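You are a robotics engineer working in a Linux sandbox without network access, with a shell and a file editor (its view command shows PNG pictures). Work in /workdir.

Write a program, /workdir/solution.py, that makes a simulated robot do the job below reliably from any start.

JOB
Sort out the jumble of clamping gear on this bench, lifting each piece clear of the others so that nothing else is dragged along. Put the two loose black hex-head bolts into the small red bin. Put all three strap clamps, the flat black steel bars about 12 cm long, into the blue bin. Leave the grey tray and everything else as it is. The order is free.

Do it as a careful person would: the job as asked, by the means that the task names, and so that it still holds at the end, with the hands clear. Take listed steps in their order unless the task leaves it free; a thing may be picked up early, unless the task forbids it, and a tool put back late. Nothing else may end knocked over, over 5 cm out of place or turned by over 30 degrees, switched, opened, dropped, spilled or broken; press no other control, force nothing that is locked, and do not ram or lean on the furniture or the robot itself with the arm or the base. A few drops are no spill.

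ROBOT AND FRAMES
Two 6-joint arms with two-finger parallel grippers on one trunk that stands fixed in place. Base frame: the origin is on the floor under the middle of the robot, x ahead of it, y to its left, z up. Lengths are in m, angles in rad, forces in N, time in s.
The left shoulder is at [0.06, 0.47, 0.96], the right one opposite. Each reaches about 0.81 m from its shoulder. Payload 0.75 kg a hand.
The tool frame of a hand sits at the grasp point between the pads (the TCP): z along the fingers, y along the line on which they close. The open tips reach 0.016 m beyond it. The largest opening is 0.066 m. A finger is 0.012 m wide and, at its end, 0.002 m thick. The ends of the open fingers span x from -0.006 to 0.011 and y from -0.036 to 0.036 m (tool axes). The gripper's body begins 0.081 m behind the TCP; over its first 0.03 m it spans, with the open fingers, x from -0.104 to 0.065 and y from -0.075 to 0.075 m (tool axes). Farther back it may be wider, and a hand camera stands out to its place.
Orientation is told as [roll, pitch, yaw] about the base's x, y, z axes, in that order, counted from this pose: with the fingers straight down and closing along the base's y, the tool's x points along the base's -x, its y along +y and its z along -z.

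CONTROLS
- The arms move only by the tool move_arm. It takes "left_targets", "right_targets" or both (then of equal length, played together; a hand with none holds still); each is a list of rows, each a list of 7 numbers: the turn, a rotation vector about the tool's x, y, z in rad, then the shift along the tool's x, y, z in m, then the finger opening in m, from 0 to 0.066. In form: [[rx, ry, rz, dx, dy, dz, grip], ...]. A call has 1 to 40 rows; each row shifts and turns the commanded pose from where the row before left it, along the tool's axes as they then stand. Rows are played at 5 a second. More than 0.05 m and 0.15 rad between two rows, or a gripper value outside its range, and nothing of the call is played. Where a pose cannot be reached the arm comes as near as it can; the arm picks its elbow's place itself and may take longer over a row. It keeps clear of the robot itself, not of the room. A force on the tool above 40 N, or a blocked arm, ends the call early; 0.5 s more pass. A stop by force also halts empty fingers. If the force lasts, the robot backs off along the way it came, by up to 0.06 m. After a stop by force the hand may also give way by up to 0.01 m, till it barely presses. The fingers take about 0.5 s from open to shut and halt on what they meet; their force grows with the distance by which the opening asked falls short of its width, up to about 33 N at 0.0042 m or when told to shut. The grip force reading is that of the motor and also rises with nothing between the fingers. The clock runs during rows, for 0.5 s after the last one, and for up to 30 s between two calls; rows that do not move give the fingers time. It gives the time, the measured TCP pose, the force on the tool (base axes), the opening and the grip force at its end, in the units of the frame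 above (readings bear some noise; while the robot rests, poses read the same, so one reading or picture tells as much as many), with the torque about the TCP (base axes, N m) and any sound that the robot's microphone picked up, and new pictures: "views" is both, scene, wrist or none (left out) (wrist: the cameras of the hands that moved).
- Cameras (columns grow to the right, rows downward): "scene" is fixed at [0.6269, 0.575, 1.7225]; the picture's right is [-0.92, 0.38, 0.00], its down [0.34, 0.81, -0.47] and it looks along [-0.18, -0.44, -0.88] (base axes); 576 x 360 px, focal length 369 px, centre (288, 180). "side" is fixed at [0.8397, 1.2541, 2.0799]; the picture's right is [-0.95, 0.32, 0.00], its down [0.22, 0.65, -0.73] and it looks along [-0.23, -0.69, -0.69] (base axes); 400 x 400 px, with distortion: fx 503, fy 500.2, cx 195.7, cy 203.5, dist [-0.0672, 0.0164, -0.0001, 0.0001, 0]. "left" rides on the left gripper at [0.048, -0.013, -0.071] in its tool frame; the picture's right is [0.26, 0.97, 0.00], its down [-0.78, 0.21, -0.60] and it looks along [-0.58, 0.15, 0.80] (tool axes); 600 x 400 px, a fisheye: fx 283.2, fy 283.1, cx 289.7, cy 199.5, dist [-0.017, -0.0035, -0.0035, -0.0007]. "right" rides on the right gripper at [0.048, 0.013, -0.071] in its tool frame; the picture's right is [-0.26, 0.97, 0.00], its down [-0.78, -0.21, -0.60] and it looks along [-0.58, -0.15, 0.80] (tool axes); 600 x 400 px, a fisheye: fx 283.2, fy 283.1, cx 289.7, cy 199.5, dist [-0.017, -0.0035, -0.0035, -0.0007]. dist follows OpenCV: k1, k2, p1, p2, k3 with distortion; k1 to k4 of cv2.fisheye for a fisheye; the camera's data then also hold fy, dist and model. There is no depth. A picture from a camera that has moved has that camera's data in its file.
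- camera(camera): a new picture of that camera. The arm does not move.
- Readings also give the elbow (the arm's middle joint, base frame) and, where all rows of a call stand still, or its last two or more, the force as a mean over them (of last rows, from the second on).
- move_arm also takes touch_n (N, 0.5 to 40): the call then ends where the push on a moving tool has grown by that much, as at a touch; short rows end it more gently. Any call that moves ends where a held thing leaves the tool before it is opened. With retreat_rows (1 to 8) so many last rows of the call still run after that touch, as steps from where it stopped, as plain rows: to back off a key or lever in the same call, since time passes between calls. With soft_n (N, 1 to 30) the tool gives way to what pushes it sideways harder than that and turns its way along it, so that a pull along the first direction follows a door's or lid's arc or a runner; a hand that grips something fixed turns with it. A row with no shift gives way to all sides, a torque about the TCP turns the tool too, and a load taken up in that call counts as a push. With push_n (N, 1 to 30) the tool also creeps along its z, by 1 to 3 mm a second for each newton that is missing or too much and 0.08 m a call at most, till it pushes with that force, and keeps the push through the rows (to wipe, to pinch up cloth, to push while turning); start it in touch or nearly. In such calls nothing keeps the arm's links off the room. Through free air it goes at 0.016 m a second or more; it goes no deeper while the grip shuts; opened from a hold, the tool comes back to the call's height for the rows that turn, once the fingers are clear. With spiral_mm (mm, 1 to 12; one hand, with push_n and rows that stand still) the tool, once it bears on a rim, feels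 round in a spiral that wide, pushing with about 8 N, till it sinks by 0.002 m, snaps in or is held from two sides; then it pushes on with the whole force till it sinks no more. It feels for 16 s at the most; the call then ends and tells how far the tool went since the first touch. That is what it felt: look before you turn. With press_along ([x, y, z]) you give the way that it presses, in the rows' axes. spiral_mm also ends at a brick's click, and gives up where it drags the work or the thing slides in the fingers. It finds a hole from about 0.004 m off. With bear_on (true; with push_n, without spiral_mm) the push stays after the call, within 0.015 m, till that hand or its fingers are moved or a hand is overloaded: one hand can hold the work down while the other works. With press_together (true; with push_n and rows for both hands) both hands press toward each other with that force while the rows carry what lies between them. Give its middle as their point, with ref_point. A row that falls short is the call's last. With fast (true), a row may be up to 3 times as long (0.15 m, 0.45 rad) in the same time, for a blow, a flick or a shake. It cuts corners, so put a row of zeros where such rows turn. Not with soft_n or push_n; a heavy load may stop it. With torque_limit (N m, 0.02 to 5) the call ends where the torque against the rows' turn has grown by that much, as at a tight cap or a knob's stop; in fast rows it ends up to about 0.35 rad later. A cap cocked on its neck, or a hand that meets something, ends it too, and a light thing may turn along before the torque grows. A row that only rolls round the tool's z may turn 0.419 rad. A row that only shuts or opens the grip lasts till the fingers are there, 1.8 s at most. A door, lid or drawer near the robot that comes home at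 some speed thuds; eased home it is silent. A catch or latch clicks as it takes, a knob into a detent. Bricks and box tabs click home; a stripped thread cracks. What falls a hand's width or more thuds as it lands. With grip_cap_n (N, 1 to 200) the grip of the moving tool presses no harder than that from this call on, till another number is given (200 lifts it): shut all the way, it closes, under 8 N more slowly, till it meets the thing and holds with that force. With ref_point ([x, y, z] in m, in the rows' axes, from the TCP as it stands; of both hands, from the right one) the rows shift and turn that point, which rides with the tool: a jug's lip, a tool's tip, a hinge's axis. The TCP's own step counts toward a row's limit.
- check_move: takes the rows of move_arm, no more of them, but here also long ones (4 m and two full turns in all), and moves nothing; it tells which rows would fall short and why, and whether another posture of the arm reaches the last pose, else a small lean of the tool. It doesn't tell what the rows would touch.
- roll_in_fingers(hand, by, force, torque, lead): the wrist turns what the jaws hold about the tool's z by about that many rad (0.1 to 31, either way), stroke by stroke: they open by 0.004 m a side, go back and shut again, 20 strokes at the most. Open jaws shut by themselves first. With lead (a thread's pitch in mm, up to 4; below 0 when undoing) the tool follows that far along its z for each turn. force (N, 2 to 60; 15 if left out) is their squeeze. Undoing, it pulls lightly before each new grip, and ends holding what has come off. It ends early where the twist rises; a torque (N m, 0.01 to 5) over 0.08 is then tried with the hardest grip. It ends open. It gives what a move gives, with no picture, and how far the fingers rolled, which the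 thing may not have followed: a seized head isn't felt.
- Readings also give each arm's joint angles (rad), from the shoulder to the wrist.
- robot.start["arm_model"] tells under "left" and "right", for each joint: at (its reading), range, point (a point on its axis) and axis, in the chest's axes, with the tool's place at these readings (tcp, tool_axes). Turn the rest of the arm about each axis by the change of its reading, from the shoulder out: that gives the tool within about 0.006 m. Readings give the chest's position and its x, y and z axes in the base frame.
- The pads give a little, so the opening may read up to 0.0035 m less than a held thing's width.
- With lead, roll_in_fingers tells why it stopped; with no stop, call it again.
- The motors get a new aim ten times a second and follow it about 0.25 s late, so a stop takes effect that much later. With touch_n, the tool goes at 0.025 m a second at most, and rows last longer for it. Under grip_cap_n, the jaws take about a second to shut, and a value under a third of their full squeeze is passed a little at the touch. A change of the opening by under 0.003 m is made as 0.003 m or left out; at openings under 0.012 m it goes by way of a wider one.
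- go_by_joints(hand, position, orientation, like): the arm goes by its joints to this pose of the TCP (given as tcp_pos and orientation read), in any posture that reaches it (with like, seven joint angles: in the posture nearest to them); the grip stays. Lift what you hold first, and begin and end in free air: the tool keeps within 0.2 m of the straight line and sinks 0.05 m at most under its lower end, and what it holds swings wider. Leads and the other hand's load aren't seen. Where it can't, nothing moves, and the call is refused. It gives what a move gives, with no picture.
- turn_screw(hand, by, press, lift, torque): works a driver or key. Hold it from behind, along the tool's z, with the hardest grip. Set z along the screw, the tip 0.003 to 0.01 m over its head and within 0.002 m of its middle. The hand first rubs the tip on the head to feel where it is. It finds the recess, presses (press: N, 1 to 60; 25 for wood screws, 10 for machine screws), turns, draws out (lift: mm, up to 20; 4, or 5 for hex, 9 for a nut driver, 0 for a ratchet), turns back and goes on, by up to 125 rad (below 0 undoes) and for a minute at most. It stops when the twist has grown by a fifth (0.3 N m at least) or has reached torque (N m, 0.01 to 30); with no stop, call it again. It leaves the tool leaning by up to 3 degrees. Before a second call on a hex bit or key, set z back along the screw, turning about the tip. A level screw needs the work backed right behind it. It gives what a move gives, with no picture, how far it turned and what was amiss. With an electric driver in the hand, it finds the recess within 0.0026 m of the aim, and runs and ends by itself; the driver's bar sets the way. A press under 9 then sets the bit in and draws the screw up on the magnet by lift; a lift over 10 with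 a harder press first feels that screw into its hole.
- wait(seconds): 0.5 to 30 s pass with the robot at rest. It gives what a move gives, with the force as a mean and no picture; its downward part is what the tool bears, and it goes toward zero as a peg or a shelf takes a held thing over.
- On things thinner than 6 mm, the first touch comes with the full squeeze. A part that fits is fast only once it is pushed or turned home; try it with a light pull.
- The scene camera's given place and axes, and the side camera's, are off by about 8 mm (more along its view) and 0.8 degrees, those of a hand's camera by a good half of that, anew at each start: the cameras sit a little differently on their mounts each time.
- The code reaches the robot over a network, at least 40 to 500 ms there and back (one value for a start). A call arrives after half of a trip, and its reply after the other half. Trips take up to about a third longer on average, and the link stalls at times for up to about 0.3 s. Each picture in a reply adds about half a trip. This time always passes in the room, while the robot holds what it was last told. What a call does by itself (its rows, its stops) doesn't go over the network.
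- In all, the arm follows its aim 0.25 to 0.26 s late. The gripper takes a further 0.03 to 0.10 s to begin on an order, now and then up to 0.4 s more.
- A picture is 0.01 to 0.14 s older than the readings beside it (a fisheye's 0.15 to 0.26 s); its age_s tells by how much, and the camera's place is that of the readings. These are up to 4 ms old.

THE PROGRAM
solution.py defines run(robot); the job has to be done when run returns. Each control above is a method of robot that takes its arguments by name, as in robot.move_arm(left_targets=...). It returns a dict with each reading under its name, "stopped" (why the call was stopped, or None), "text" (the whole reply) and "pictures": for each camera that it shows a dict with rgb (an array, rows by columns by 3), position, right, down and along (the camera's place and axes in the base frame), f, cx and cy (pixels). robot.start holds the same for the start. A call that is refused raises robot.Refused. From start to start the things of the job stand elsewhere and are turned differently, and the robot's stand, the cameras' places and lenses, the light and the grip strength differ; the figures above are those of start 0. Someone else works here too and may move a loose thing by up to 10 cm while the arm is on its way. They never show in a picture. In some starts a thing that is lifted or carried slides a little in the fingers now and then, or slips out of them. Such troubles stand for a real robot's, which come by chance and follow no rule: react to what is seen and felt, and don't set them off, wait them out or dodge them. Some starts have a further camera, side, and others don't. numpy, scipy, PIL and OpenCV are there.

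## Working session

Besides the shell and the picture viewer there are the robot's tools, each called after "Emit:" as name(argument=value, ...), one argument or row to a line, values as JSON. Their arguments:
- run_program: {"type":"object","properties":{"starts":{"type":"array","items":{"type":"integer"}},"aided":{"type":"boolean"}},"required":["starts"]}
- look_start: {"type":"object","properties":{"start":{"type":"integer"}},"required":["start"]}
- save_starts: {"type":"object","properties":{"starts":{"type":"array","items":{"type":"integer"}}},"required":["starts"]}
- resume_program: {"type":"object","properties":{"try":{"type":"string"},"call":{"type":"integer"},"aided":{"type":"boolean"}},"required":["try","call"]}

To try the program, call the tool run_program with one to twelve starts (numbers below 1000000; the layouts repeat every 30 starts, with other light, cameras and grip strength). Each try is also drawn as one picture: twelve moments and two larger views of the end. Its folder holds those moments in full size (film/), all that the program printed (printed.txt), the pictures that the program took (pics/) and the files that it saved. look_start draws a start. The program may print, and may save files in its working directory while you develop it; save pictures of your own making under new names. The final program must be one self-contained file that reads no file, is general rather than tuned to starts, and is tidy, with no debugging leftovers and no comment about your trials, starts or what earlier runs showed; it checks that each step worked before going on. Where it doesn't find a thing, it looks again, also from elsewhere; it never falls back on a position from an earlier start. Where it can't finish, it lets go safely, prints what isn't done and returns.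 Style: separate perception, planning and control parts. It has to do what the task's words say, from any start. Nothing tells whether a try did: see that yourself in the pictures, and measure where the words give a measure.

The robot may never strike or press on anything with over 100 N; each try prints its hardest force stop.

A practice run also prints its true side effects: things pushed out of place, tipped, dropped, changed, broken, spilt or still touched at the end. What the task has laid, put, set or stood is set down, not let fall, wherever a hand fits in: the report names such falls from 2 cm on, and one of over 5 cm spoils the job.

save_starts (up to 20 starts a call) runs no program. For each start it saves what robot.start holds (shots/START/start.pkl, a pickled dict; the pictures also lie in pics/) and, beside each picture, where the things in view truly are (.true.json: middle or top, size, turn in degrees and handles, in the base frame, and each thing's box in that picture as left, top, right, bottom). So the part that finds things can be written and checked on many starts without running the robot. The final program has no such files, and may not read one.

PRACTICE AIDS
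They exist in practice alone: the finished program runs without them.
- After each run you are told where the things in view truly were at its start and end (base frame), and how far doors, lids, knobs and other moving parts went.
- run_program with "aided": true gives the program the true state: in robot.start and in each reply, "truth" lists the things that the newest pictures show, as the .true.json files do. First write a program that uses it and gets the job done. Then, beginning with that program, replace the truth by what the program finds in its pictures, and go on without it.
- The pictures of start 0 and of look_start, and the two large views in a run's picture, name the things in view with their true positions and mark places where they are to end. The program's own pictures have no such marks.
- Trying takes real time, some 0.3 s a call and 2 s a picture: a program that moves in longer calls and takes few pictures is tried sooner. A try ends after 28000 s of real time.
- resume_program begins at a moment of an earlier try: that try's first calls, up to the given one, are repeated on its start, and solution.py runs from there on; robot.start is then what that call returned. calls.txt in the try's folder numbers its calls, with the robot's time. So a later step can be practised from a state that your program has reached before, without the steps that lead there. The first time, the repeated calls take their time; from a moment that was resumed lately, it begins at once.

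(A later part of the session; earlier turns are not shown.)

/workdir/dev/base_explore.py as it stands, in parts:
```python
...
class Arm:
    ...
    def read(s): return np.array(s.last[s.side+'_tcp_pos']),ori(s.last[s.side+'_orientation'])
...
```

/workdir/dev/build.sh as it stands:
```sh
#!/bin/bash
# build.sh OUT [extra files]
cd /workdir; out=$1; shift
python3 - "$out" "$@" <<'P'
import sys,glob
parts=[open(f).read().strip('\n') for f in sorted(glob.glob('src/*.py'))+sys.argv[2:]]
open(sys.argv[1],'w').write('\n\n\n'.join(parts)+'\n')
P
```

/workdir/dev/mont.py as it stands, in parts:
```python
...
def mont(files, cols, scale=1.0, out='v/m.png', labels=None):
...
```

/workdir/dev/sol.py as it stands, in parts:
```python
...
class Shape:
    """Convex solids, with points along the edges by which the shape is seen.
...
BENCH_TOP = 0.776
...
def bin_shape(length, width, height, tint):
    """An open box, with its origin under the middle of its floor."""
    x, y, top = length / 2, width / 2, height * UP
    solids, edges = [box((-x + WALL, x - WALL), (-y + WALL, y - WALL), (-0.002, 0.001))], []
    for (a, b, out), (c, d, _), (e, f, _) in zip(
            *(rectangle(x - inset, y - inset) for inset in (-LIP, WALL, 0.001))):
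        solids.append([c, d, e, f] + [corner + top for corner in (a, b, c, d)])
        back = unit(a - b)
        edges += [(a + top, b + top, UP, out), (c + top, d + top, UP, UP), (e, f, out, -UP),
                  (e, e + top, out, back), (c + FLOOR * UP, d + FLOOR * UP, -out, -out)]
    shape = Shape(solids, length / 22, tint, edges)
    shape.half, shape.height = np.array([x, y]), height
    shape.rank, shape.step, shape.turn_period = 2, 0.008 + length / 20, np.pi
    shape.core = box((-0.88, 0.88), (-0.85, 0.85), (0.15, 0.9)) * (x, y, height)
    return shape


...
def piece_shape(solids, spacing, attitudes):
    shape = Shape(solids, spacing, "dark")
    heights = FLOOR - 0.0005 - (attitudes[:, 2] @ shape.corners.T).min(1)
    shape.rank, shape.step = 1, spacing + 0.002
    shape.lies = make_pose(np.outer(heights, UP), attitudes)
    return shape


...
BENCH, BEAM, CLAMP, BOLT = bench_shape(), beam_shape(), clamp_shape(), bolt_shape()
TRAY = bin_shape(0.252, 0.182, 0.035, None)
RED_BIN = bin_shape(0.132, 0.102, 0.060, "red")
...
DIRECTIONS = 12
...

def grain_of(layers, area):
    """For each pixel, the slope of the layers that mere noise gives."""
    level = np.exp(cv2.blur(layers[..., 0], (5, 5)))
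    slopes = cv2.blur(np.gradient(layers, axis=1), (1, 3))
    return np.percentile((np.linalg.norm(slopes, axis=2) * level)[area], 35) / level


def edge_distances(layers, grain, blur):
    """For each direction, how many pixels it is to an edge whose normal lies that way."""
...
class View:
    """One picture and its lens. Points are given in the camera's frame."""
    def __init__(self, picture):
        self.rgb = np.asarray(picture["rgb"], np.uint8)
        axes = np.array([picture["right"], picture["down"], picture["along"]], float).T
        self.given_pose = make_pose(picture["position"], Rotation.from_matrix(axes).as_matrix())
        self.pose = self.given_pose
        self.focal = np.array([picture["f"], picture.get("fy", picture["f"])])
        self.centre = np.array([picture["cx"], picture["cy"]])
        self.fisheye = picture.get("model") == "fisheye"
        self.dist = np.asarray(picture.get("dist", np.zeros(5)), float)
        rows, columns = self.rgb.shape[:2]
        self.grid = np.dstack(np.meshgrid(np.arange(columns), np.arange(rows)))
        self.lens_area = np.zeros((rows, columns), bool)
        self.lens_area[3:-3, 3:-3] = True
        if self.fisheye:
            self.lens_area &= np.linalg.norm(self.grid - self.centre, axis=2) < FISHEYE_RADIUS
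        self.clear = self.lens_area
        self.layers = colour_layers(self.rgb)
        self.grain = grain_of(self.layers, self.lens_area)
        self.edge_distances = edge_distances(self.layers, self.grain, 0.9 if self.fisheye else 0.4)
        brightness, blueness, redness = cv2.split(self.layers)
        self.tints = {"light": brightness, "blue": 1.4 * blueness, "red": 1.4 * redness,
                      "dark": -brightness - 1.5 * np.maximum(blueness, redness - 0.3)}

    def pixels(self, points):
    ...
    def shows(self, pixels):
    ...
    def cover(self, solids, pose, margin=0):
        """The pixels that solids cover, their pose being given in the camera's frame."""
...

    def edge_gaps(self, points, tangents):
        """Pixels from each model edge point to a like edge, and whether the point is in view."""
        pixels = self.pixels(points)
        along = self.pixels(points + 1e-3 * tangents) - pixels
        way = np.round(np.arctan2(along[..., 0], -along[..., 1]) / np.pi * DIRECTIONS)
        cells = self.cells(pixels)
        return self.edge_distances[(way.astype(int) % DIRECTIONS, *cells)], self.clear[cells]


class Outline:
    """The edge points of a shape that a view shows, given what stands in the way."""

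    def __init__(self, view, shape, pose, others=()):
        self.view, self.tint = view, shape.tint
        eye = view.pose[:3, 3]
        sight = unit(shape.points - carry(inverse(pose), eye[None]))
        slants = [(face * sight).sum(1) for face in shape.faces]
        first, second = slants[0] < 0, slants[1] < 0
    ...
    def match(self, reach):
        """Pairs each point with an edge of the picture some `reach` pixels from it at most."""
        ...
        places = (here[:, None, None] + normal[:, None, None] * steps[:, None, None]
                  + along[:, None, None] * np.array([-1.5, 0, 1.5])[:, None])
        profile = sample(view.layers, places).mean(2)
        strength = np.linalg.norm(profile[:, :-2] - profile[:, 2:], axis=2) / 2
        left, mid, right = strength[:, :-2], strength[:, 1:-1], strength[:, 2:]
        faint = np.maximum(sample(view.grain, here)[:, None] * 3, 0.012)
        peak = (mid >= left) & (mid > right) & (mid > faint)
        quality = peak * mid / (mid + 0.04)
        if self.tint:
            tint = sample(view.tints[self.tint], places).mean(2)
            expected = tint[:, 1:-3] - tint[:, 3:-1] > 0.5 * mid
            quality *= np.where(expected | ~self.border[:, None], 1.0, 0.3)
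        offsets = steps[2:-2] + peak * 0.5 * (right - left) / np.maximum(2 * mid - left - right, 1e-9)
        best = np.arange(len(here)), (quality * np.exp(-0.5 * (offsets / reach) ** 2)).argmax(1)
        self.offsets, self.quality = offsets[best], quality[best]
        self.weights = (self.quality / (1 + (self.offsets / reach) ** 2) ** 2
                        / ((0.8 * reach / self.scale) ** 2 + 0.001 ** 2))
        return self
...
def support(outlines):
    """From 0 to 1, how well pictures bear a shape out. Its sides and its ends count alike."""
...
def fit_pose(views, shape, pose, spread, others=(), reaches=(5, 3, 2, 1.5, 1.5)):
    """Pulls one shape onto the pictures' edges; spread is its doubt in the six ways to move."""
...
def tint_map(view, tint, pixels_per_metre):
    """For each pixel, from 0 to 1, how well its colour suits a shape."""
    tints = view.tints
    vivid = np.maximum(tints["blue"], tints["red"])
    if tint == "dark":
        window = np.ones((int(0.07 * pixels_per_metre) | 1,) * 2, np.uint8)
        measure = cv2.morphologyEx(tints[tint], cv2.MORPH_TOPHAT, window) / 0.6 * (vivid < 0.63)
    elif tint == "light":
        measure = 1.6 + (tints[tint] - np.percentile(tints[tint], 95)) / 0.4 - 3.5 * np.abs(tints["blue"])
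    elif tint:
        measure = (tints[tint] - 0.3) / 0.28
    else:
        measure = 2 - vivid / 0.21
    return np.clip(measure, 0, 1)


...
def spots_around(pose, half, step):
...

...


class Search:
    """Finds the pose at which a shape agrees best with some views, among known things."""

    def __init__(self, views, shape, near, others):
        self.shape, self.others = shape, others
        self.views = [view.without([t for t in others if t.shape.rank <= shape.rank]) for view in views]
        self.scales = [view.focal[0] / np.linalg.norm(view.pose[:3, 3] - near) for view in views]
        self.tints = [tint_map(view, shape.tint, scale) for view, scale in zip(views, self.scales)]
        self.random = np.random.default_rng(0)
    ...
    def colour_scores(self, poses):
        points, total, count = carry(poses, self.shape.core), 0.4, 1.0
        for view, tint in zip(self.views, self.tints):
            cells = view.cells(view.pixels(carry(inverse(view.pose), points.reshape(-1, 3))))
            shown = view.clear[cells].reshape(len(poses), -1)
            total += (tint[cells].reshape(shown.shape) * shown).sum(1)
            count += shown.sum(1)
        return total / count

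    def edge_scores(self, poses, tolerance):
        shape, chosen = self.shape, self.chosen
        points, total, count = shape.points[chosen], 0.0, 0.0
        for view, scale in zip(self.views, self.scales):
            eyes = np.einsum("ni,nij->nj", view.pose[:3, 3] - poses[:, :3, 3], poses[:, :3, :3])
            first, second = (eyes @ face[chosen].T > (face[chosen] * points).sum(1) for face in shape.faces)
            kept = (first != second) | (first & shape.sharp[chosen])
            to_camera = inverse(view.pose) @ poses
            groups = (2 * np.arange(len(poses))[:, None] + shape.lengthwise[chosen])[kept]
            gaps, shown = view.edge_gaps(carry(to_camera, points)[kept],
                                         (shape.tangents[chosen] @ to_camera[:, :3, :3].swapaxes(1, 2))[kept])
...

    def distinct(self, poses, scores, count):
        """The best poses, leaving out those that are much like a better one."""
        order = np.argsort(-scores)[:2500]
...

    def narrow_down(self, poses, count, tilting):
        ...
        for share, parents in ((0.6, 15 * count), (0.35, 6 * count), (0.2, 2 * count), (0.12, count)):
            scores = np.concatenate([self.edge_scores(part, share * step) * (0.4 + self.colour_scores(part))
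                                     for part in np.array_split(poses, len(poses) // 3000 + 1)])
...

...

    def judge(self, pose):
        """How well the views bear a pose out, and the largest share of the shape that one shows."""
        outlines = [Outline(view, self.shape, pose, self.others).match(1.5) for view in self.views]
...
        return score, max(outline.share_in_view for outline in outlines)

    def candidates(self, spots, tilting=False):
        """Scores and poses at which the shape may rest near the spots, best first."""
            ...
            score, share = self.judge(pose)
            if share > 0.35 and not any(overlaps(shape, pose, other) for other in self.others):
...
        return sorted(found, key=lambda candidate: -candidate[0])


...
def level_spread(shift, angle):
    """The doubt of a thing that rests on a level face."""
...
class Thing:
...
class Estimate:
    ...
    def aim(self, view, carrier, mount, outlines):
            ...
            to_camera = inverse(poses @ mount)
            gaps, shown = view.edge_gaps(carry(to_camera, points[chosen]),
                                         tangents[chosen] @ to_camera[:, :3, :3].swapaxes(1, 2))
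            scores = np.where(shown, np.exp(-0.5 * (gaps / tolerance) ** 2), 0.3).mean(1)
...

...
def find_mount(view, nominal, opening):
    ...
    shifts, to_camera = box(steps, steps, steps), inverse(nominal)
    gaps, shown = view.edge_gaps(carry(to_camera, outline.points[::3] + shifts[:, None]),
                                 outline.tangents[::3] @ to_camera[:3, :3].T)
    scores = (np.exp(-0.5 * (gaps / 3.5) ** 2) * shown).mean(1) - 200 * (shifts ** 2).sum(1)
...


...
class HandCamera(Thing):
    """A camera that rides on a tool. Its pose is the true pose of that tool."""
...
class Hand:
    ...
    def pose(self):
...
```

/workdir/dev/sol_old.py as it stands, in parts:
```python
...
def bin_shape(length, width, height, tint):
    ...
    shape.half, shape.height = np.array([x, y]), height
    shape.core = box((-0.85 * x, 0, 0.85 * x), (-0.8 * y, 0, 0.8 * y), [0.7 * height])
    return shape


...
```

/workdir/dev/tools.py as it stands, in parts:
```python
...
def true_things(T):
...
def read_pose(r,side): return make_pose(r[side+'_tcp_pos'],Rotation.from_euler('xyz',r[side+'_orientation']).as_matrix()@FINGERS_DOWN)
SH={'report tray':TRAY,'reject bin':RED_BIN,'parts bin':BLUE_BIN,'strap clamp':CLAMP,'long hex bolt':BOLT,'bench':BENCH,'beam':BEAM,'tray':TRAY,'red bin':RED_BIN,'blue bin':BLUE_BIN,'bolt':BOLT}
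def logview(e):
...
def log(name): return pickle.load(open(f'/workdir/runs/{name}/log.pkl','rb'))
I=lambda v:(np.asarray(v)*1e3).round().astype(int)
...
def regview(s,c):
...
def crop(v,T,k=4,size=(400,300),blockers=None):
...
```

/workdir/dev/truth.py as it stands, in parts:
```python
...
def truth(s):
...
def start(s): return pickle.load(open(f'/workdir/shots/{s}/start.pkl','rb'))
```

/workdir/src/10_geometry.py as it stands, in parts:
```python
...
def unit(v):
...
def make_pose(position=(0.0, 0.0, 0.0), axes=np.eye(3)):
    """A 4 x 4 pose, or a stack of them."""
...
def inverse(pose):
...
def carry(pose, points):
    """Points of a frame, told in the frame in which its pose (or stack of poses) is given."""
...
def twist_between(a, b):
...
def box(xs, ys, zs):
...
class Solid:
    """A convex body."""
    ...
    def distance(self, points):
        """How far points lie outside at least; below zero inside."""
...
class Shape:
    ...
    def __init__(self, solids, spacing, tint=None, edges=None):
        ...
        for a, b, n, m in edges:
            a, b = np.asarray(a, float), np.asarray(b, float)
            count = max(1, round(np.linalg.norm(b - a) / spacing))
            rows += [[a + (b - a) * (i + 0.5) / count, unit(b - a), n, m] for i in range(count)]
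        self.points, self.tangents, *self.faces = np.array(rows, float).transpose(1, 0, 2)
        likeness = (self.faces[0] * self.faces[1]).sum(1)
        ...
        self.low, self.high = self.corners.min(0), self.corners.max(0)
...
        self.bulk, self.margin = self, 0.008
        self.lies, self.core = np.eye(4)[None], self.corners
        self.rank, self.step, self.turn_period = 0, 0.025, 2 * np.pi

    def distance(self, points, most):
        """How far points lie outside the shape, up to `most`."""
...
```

View /workdir/v/a.png

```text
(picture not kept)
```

```bash
cd /workdir && export OMP_NUM_THREADS=1 && python3 - <<'E'
p='src/10_geometry.py'; s=open(p).read()
s=s.replace('''        self.bulk, self.margin = self, 0.008
''','''        self.envelope = Solid(self.corners) if solids else None
        self.bulk, self.margin = self, 0.008
''')
open(p,'w').write(s)
p='src/20_models.py'; s=open(p).read()
s=s.replace('''box((-0.85 * x, 0, 0.85 * x), (-0.8 * y, 0, 0.8 * y), [0.7 * height])''','''box((-0.88, 0.88), (-0.85, 0.85), (0.15, 0.9)) * (x, y, height)''')
open(p,'w').write(s)
p='src/35_search.py'; s=open(p).read()
a=s.index('def overlap'); b=s.index('class Search')
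s=s[:a]+'''def overlaps(shape, pose, thing):
    """Whether a shape would reach into a thing. Only a piece can lie inside a container."""
    points = carry(inverse(thing.pose) @ pose, np.vstack([shape.points, shape.core]))
    if shape.rank == thing.shape.rank:
        return thing.shape.envelope.distance(points).min() < -0.004
    points = carry(inverse(pose) @ thing.pose, thing.shape.points)
    return shape.distance(points, 0.0).min() < -0.004


'''+s[b:]
a=s.index('    def judge'); b=s.index('    def candidates')
s=s[:a]+'''    def stands_out(self, pose):
        """From 0 to 1, how much better the colour suits within the shape's outline than around it."""
        if not self.shape.tint:
            return self.colour_scores(pose[None])[0]
        solids = self.shape.solids[:1] if self.shape.rank == 0 else [self.shape.envelope] if self.shape.rank == 2 else self.shape.solids
        sums, areas = np.zeros(2), np.ones(2)
        for view, tint, scale in zip(self.views, self.tints, self.scales):
            inside, around = (view.cover(solids, inverse(view.pose) @ pose, margin) & view.clear
                              for margin in (0, int(0.8 * self.shape.step * scale) + 1))
            for k, mask in enumerate((inside, around & ~inside)):
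                sums[k] += tint[mask].sum()
                areas[k] += mask.sum()
        return max((sums / areas) @ (1, -1), 0)

    def judge(self, pose):
        """How well the views bear a pose out, and the largest share of the shape that one shows."""
        outlines = [Outline(view, self.shape, pose, self.others).match(1.5) for view in self.views]
        self.dbg = support(outlines), self.stands_out(pose)
        score = support(outlines) * (0.4 + 0.6 * self.stands_out(pose))
        return score, max(outline.share_in_view for outline in outlines)

'''+s[b:]
s=s.replace("overlap(shape, pose, self.others) < 0.004:","not any(overlaps(shape, pose, other) for other in self.others):")
s=s.replace("found.append((score, pose))","found.append((score, pose, self.dbg))")
open(p,'w').write(s)
E
dev/build.sh dev/sol.py; cat > dev/t6.py <<'E'
from tools import *
import time
# single unregistered views: all candidates, saved
out={}
for s in range(int(sys.argv[1]),70,2):
  d=start(s)
  for c in d['pictures']:
    v=View(d['pictures'][c])
    if v.fisheye:
        rp=read_pose(d,c); cam=HandCamera(c,d['pictures'][c],rp,.0659); v=cam.view; v.pose=rp@cam.mount
    K=[]
    for n in ('beam','blue bin','red bin','tray'):
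        shape=SH[n]; cen,half=(make_pose([.72,.3,BENCH_TOP]),(.3,.3)) if shape is BEAM else (make_pose([.5,0,BENCH_TOP]),(.3,.55))
        R=out[s,c,n]=Search([v],shape,cen[:3,3],K).candidates(spots_around(cen,half,shape.step),v.fisheye)
        if R and R[0][0]>(.3 if shape is BEAM else .45) and not(v.fisheye and shape is BEAM): K.append(Thing('',shape,R[0][1]))
pickle.dump(out,open('/tmp/c%s.pkl'%sys.argv[1],'wb'))
E
cat > dev/t6b.py <<'E'
from tools import *
C={**pickle.load(open('/tmp/c0.pkl','rb')),**pickle.load(open('/tmp/c1.pkl','rb'))}
def alike(a,b,per=180): tw=twist_between(a,b); return np.linalg.norm(tw[:3])<.06 and abs((np.degrees(tw[5])+per/2)%per-per/2)<14
for n in ('beam','blue bin','red bin','tray'):
  for c in ('scene','side','left','right'):
    G=[];B=[]
    for s in range(70):
        t=[t for t in true_things(truth(s)) if t.shape is SH[n]][0]; R=C[s,c,n]
        if R: (G if alike(t.pose,R[0][1]) else B).append(R[0][0])
    print(n,c,len(G),I(np.percentile(G or [0],[0,10,50])/10),'bad',len(B),I(np.sort(B)[-6:]/10))
  bad=[];V=[]
  for s in range(70):
    t=[t for t in true_things(truth(s)) if t.shape is SH[n]][0]; L=[C[s,c,n] for c in ('scene','left','right')]
    votes=lambda p:sum(max([r[0]**3 for r in R if alike(r[1],p)],default=0) for R in L)**(1/3)
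    p=max((r[1] for R in L for r in R),key=votes)
    if not alike(p,t.pose): bad.append((s,round(float(votes(p)),2)))
    else: V.append(votes(p))
  print('  vote bad',bad,np.sort(V)[:6])
E
cd dev; time (python3 t6.py 0 & python3 t6.py 1; wait); python3 t6b.py
```

```text
beam scene 64 [26 35 43] bad 6 [ 8 14 22 33 36 39]
beam side 60 [22 32 46] bad 10 [18 19 19 23 23 34]
beam left 35 [25 35 48] bad 35 [51 52 52 53 56 60]
beam right 0 [0 0 0] bad 60 [25 25 25 28 30 31]
  vote bad [(23, 0.47), (27, 0.45), (45, 0.41)] [0.297 0.391 0.413 0.425 0.434 0.441]
blue bin scene 67 [30 51 63] bad 3 [36 44 56]
blue bin side 64 [14 51 63] bad 6 [11 13 19 25 26 30]
blue bin left 70 [51 59 71] bad 0 []
blue bin right 3 [65 66 72] bad 5 [11 11 12 18 24]
  vote bad [] [0.645 0.716 0.719 0.729 0.738 0.749]
red bin scene 66 [31 42 54] bad 3 [38 54 56]
red bin side 66 [27 41 56] bad 3 [24 24 32]
red bin left 29 [43 47 54] bad 6 [29 30 31 52 52 56]
red bin right 56 [48 50 62] bad 7 [26 37 49 51 55 63]
  vote bad [(53, 0.56), (64, 0.57)] [0.412 0.46  0.496 0.555 0.57  0.602]
tray scene 67 [53 61 67] bad 3 [55 57 64]
tray side 69 [52 58 67] bad 1 [58]
tray left 65 [55 63 70] bad 5 [57 60 60 60 61]
tray right 63 [56 65 75] bad 7 [54 60 60 62 67 71]
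  vote bad [] [0.738 0.834 0.872 0.877 0.899 0.903]
real	4m38.335s
user	9m3.201s
sys	0m3.799s
```

```bash
cd /workdir/dev && export OMP_NUM_THREADS=1 && cat > t7.py <<'E'
from tools import *
import time
out=[]
F=[(n,i) for n in ('009_start30','009_start27','009_start8','008_start0') for i in range(2,min(len(log(n)),22 if n[2]=='8' else 99))]+[(s,c) for s in range(30) for c in ('left','right')]
LG={}
def frame(a,b):
    if isinstance(a,int): return regview(a,b),true_things(truth(a))
    if a not in LG: LG[a]=log(a)
    return logview(LG[a][b])
if __name__=='__main__':
  for f in F[int(sys.argv[1])::2]:
    v,T=frame(*f); T=[t for t in T if t.shape is not BENCH]
    for t in T:
        if t.shape.rank!=1: continue
        S=Search([v],t.shape,t.pose[:3,3],[o for o in T if o is not t]); p=fit_pose(S.views,t.shape,t.pose,level_spread(.002,.03),S.others,(2,1.5)); sc,sh=S.judge(p); dbg=S.dbg
        if sh<.3: continue
        t0=time.time(); R=S.candidates(spots_around(make_pose(t.pose[:3,3]),(.12,.12),t.shape.step))
        out.append(dict(f=f,clamp=t.shape is CLAMP,pose=p,score=sc,share=sh,dbg=dbg,R=R,dist=np.linalg.norm(v.pose[:3,3]-p[:3,3]),time=time.time()-t0))
  pickle.dump(out,open('/tmp/p%s.pkl'%sys.argv[1],'wb'))
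E
cat > t7b.py <<'E'
from t7 import *
O=pickle.load(open('/tmp/p0.pkl','rb'))+pickle.load(open('/tmp/p1.pkl','rb')); ims=[];lab=[]
def same(a,b): return np.linalg.norm(a[:3,3]-b[:3,3])<.008 and abs(a[:3,0]@b[:3,0])>.99
for cl in (1,0):
    A=[o for o in O if o['clamp']==cl and o['share']>.4]; shape=CLAMP if cl else BOLT
    print('clamp' if cl else 'bolt',len(A),'time',np.mean([o['time'] for o in A]).round(2))
    print(' true',*[np.percentile(x,[0,2,10,25,50]) for x in np.array([(o['score'],*o['dbg']) for o in A]).T])
    W=[(r,o) for o in A for r in [r for r in o['R'] if np.linalg.norm(r[1][:3,3]-o['pose'][:3,3])>.03][:1]]
    print(' far ',*[np.percentile(x,[50,90,98,100]) for x in np.array([(r[0],*r[2]) for r,o in W]).T])
    M=[o for o in A if not(o['R'] and same(o['R'][0][1],o['pose']))]; print(' top wrong',len(M),'of which outscoring',sum(bool(o['R']) and o['R'][0][0]>o['score'] for o in M))
    for r,o in sorted(W,key=lambda w:-w[0][0])[:4]+[((o['score'],o['pose']),o) for o in sorted(A,key=lambda o:o['score'])[:2]]+[(o['R'][0],o) for o in M if o['R']][:4]:
        ims.append(crop(frame(*o['f'])[0],[Thing('',shape,r[1])],1.2 if cl else 2,(320,240))); lab.append('%s %s %.2f %.2f'%(str(o['f'][0])[-2:],o['f'][1],r[0],o['score']))
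mont(ims,5,1,'/workdir/v/a.png',lab)
E
time (python3 t7.py 0 & python3 t7.py 1; wait); python3 t7b.py
```

```text
clamp 198 time 0.97
 true [0.147 0.192 0.231 0.287 0.376] [0.331 0.405 0.503 0.587 0.715] [0.    0.    0.027 0.131 0.27 ]
 far  [0.278 0.434 0.49  0.529] [0.475 0.604 0.637 0.677] [0.324 0.611 0.636 0.637]
 top wrong 90 of which outscoring 35
bolt 160 time 0.53
 true [0.296 0.417 0.466 0.501 0.542] [0.606 0.648 0.726 0.752 0.78 ] [0.147 0.304 0.365 0.426 0.483]
 far  [0.26  0.34  0.386 0.448] [0.477 0.588 0.668 0.742] [0.252 0.366 0.411 0.508]
 top wrong 3 of which outscoring 1
real	2m56.261s
user	5m21.417s
sys	0m16.700s
```

View /workdir/v/a.png

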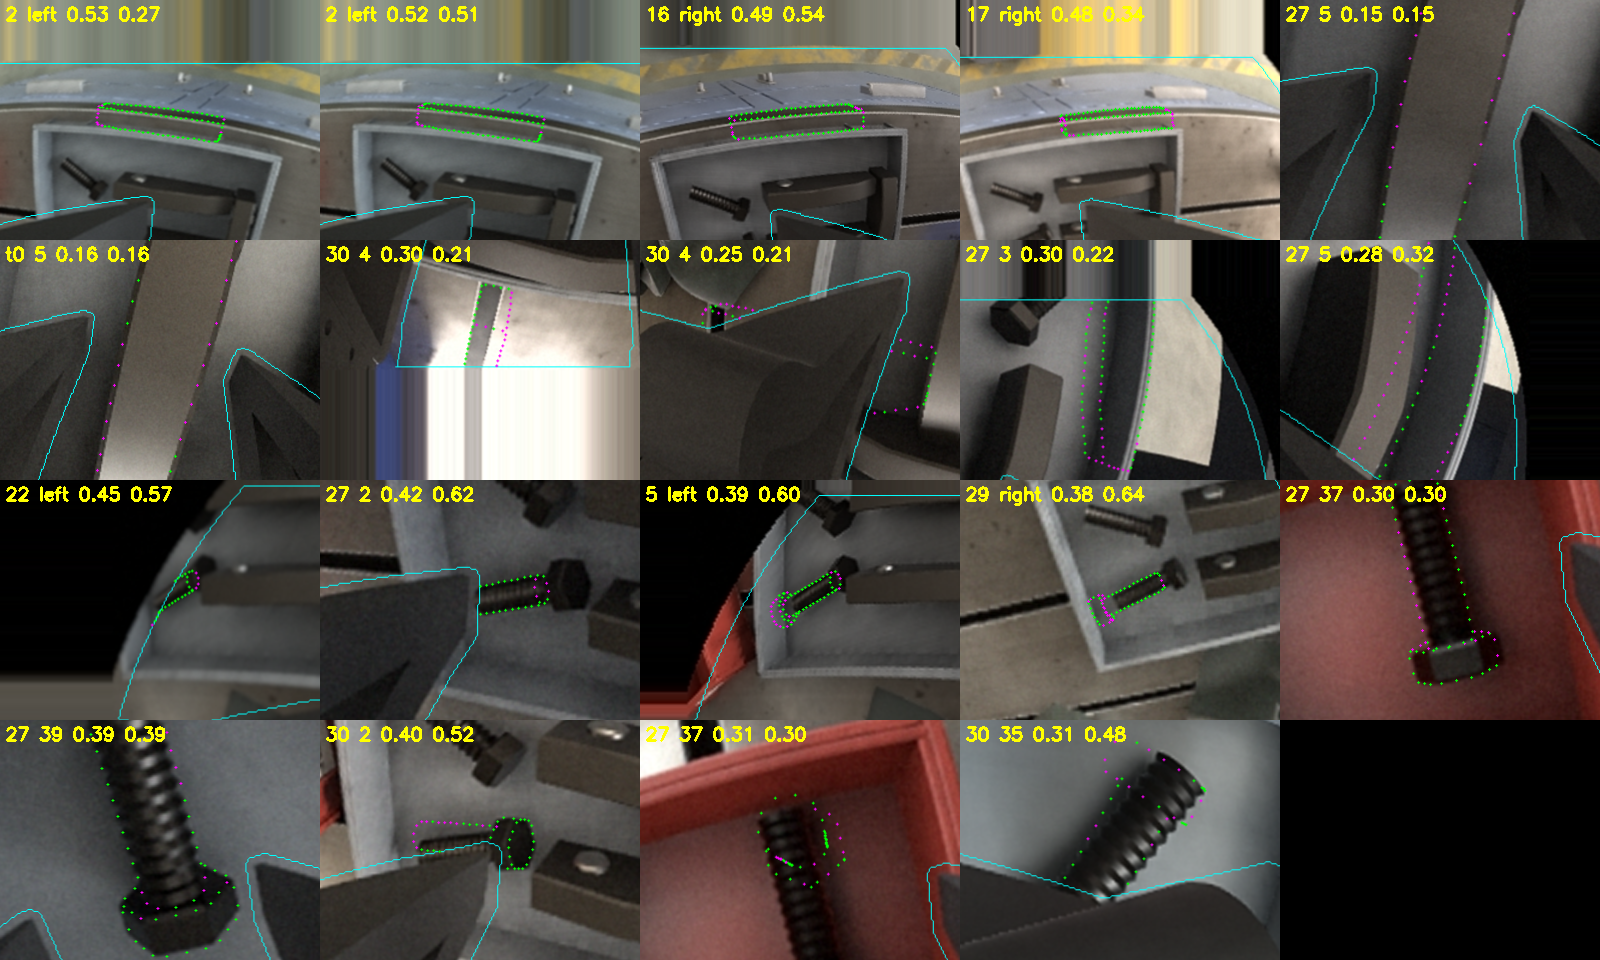

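```bash
cd /workdir/dev && export OMP_NUM_THREADS=1 && python3 -c "
from t7 import *
ims=[]
for f in (('009_start27',2),('009_start27',4),('009_start30',3),('009_start8',2),('008_start0',3),(17,'right')):
    v,T=frame(*f); b=cv2.GaussianBlur(v.layers,(0,0),1.2); w=b[...,1]-b[...,2]
    tr=[t for t in T if t.shape is TRAY][0]; m=v.cover([TRAY.envelope],inverse(v.pose)@tr.pose)&v.clear
    g=lambda x:cv2.cvtColor(np.clip(x,0,255).astype(np.uint8),cv2.COLOR_GRAY2BGR)
    ims+=[np.clip(v.rgb[...,::-1]*1.6,0,255).astype(np.uint8),g(160+(w-np.percentile(w[m],65))*900)]; print(np.percentile(w[m],[10,30,65,90]))
mont(ims,4,.68,'/workdir/v/a.png')
"
```

```text
[-0.176 -0.056  0.004  0.03 ]
[-0.16  -0.095 -0.018  0.023]
[-0.233 -0.132 -0.078 -0.045]
[-0.224 -0.17  -0.05  -0.031]
[-0.199 -0.112 -0.052 -0.019]
[-0.207 -0.109 -0.076 -0.06 ]
```

View /workdir/v/a.png

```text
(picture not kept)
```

```bash
cd /workdir && export OMP_NUM_THREADS=1 && python3 - <<'E'
p='src/30_view.py'; s=open(p).read()
s=s.replace('''        brightness, blueness, redness = cv2.split(self.layers)
        self.tints = {"light": brightness, "blue": 1.4 * blueness, "red": 1.4 * redness,
                      "dark": -brightness - 1.5 * np.maximum(blueness, redness - 0.3)}
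''','''        self.tints = tints_of(self.layers)
''')
s=s.replace('''def grain_of(''','''def tints_of(layers):
    """Measures of colour by which things stand out. Black steel is dark, or brown where lit."""
    brightness, blueness, redness = cv2.split(layers)
    coolness = cv2.GaussianBlur(np.maximum(blueness - redness, redness - 0.45), (0, 0), 1.2)
    return {"light": brightness, "dark": -brightness, "blue": 1.4 * blueness, "red": 1.4 * redness,
            "cool": coolness, "steel": -brightness - 5 * np.minimum(coolness, 0.12)}


def grain_of(''')
s=s.replace("        if self.tint:\n","        if self.tint in view.tints:\n")
open(p,'w').write(s)
p='src/20_models.py'; s=open(p).read()
s=s.replace('Shape(solids, spacing, "dark")','Shape(solids, spacing, "steel")').replace('0.035, None)','0.035, "grey")')
open(p,'w').write(s)
p='src/35_search.py'; s=open(p).read()
s=s.replace('''    if tint == "dark":''','''    if tint == "steel":''').replace('''window) / 0.6 * (vivid < 0.63)''','''window) / 0.6 * (vivid < 0.63) - 0.3''')
s=s.replace('''    elif tint:
        measure = (tints[tint] - 0.3) / 0.28
    else:
        measure = 2 - vivid / 0.21
''','''    elif tint == "grey":
        window = (int(0.25 * pixels_per_metre) | 1,) * 2
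        coolness = np.where(vivid < 0.25, tints["cool"], np.median(tints["cool"]))
        measure = 0.3 + (coolness - cv2.blur(coolness, window)) / 0.06
    else:
        measure = (tints[tint] - 0.3) / 0.28
''')
s=s.replace('''        if not self.shape.tint:
            return self.colour_scores(pose[None])[0]
''','')
open(p,'w').write(s)
E
dev/build.sh dev/sol.py; cd dev; python3 -c "
from t7 import *
ims=[]
g=lambda x:cv2.cvtColor(np.clip(255*x,0,255).astype(np.uint8),cv2.COLOR_GRAY2BGR)
for f in (('009_start27',2),('009_start27',4),('009_start30',3),('009_start27',29),('009_start27',44),(17,'right')):
    v,T=frame(*f); ims.append(g(tint_map(v,'steel',283/(v.pose[2,3]-.79))))
for f in ((0,'scene'),(27,'scene'),(9,'scene'),(5,'side'),(5,'left'),(17,'right')):
    v,T=frame(*f); ims.append(g(tint_map(v,'grey',v.focal[0]/np.linalg.norm(v.pose[:3,3]-[.5,0,.78]))))
mont(ims,4,.6,'/workdir/v/a.png')
"
```

```text
(no output)
```

View /workdir/v/a.png

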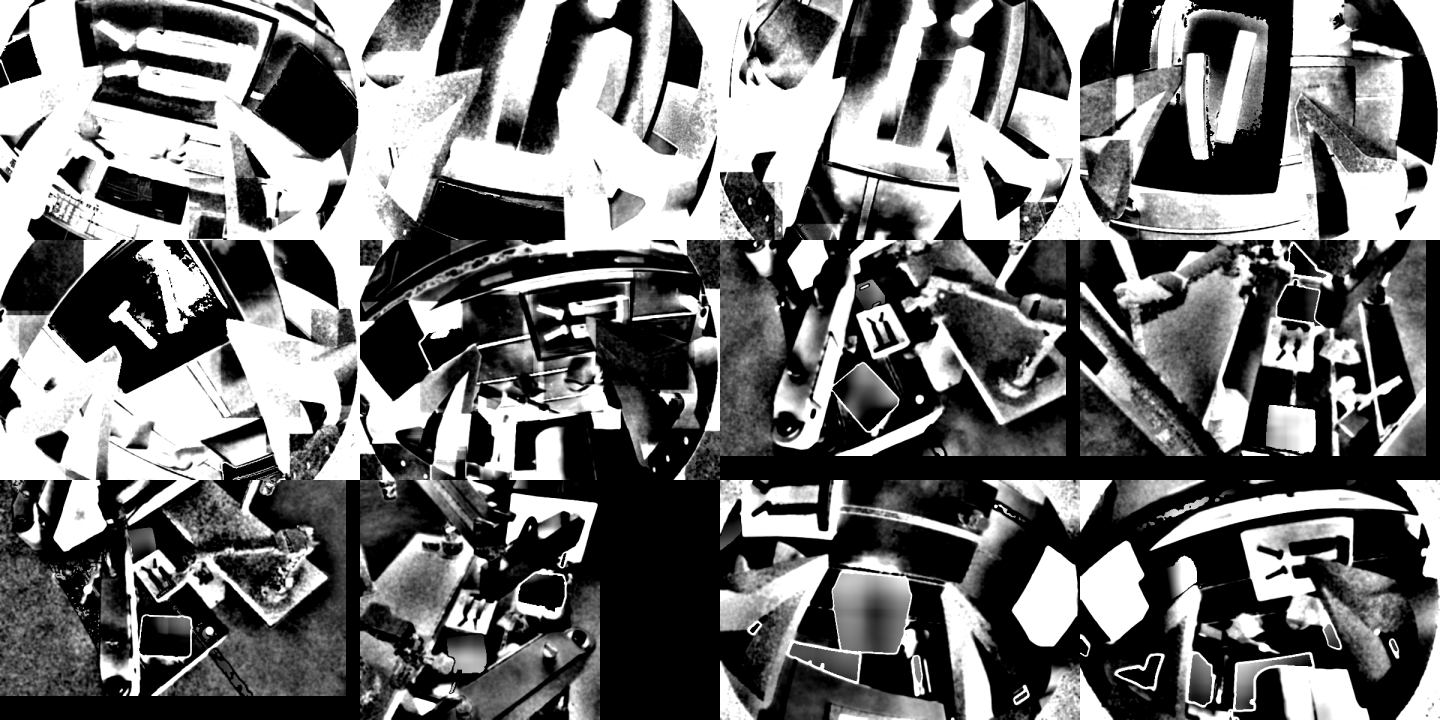

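```bash
cd /workdir && export OMP_NUM_THREADS=1 && python3 - <<'E'
p='src/10_geometry.py'; s=open(p).read()
s=s.replace('''            a, b = np.asarray(a, float), np.asarray(b, float)
''','''            a, b = np.asarray(a, float), np.asarray(b, float)
            if np.cross(n, m) @ (b - a) < 0:
                n, m = m, n
''')
open(p,'w').write(s)
p='src/30_view.py'; s=open(p).read()
a=s.index('    def edge_gaps'); b=s.index('class Outline')
s=s[:a]+'''    def lines(self, points, tangents):
        """The pixels of edge points, and the edges' normals there."""
        pixels = self.pixels(points)
        return pixels, unit(self.pixels(points + 1e-3 * tangents) - pixels)[..., ::-1] * (-1, 1)

    def edge_gaps(self, pixels, normals):
        """How far it is from each pixel to an edge with that normal, and whether it is in view."""
        way = np.round(np.arctan2(normals[..., 1], normals[..., 0]) / np.pi * DIRECTIONS)
        cells = self.cells(pixels)
        return self.edge_distances[(way.astype(int) % DIRECTIONS, *cells)], self.clear[cells]


'''+s[b:]
open(p,'w').write(s)
p='src/40_estimate.py'; s=open(p).read()
s=s.replace('''            gaps, shown = view.edge_gaps(carry(to_camera, points[chosen]),
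                                         tangents[chosen] @ to_camera[:, :3, :3].swapaxes(1, 2))''','''            turned = tangents[chosen] @ to_camera[:, :3, :3].swapaxes(1, 2)
            gaps, shown = view.edge_gaps(*view.lines(carry(to_camera, points[chosen]), turned))''')
s=s.replace('''    gaps, shown = view.edge_gaps(carry(to_camera, outline.points[::3] + shifts[:, None]),
                                 outline.tangents[::3] @ to_camera[:3, :3].T)''','''    points = carry(to_camera, outline.points[::3] + shifts[:, None])
    gaps, shown = view.edge_gaps(*view.lines(points, outline.tangents[::3] @ to_camera[:3, :3].T))''')
open(p,'w').write(s)
p='src/35_search.py'; s=open(p).read()
s=s.replace('''        measure = cv2.morphologyEx(tints[tint], cv2.MORPH_TOPHAT, window) / 0.6 * (vivid < 0.63) - 0.3
    elif tint == "light":''','''        return cv2.morphologyEx(tints[tint], cv2.MORPH_TOPHAT, window) * np.clip(6 - 10 * vivid, 0, 2.5)
    if tint == "light":''')
s=s.replace("total += (tint[cells].reshape(shown.shape) * shown).sum(1)","total += np.minimum(tint[cells].reshape(shown.shape), shown).sum(1)")
a=s.index('    def edge_scores'); b=s.index('    def distinct')
s=s[:a]+'''    def outline_scores(self, poses, tolerance):
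        """How near edges lie to the outlines, and how well the colour falls off across them."""
        shape, chosen = self.shape, self.chosen
        points, sums = shape.points[chosen], np.zeros((4, 2 * len(poses)))
        for view, tint, scale in zip(self.views, self.tints, self.scales):
            eyes = np.einsum("ni,nij->nj", view.pose[:3, 3] - poses[:, :3, 3], poses[:, :3, :3])
            first, second = (eyes @ face[chosen].T > (face[chosen] * points).sum(1) for face in shape.faces)
            kept = (first != second) | (first & shape.sharp[chosen])
            to_camera = inverse(view.pose) @ poses
            tangents = shape.tangents[chosen] @ to_camera[:, :3, :3].swapaxes(1, 2)
            pixels, normals = view.lines(carry(to_camera, points)[kept], tangents[kept])
            gaps, shown = view.edge_gaps(pixels, normals)
            width, sides = max(tolerance * scale, 1.2), first[kept] * 1.0 - second[kept]
            outward, blurred = normals * sides[:, None] * (width + 1.5), cv2.blur(tint, (int(width),) * 2)
            fall = np.clip(blurred[view.cells(pixels - outward)] - blurred[view.cells(pixels + outward)], -0.5, 1)
            counts = np.where(shown, 1.0, 0.2)
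            groups = (2 * np.arange(len(poses))[:, None] + shape.lengthwise[chosen])[kept]
            sums += [np.bincount(groups, values, 2 * len(poses)) for values in
                     (shown * np.exp(-0.5 * (gaps / width) ** 2), shown * fall, counts, counts * sides ** 2)]
        return (sums[:2] / (sums[2:] + 2)).reshape(2, -1, 2).mean(2)

'''+s[b:]
s=s.replace("self.edge_scores(part, share * step) * (0.4","self.outline_scores(part, share * step).sum(0) * (0.4")
a=s.index('    def stands_out'); b=s.index('    def judge')
s=s[:a]+s[b:]
s=s.replace('''        self.dbg = support(outlines), self.stands_out(pose)
        score = support(outlines) * (0.4 + 0.6 * self.stands_out(pose))
''','''        self.dbg = support(outlines), *self.outline_scores(pose[None], 0.0012)[:, 0], self.colour_scores(pose[None])[0]
        score = np.mean(self.dbg[:3]) * min(0.35 + self.dbg[3], 1)
''')
open(p,'w').write(s)
E
dev/build.sh dev/sol.py; cd dev; time (python3 t7.py 0 & python3 t7.py 1; wait); python3 t7b.py
```

```text
clamp 200 time 1.19
 true [0.274 0.318 0.42  0.545 0.653] [0.369 0.421 0.506 0.601 0.717] [0.285 0.34  0.414 0.503 0.587] [0.064 0.113 0.299 0.477 0.66 ] [0.745 0.777 0.809 0.872 0.912]
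 far  [0.55  0.627 0.668 0.705] [0.513 0.657 0.717 0.72 ] [0.486 0.576 0.636 0.732] [0.641 0.788 0.83  0.854] [0.933 0.933 0.933 0.933]
 top wrong 54 of which outscoring 38
bolt 160 time 0.61
 true [0.403 0.57  0.644 0.684 0.713] [0.556 0.651 0.725 0.755 0.78 ] [0.429 0.487 0.519 0.56  0.602] [-0.009  0.388  0.592  0.706  0.763] [0.771 0.85  0.88  0.9   0.914]
 far  [0.487 0.571 0.599 0.624] [0.463 0.594 0.639 0.685] [0.364 0.463 0.518 0.548] [0.624 0.766 0.85  0.868] [0.914 0.914 0.914 0.914]
 top wrong 4 of which outscoring 1
real	3m25.030s
user	6m21.668s
sys	0m17.673s
```

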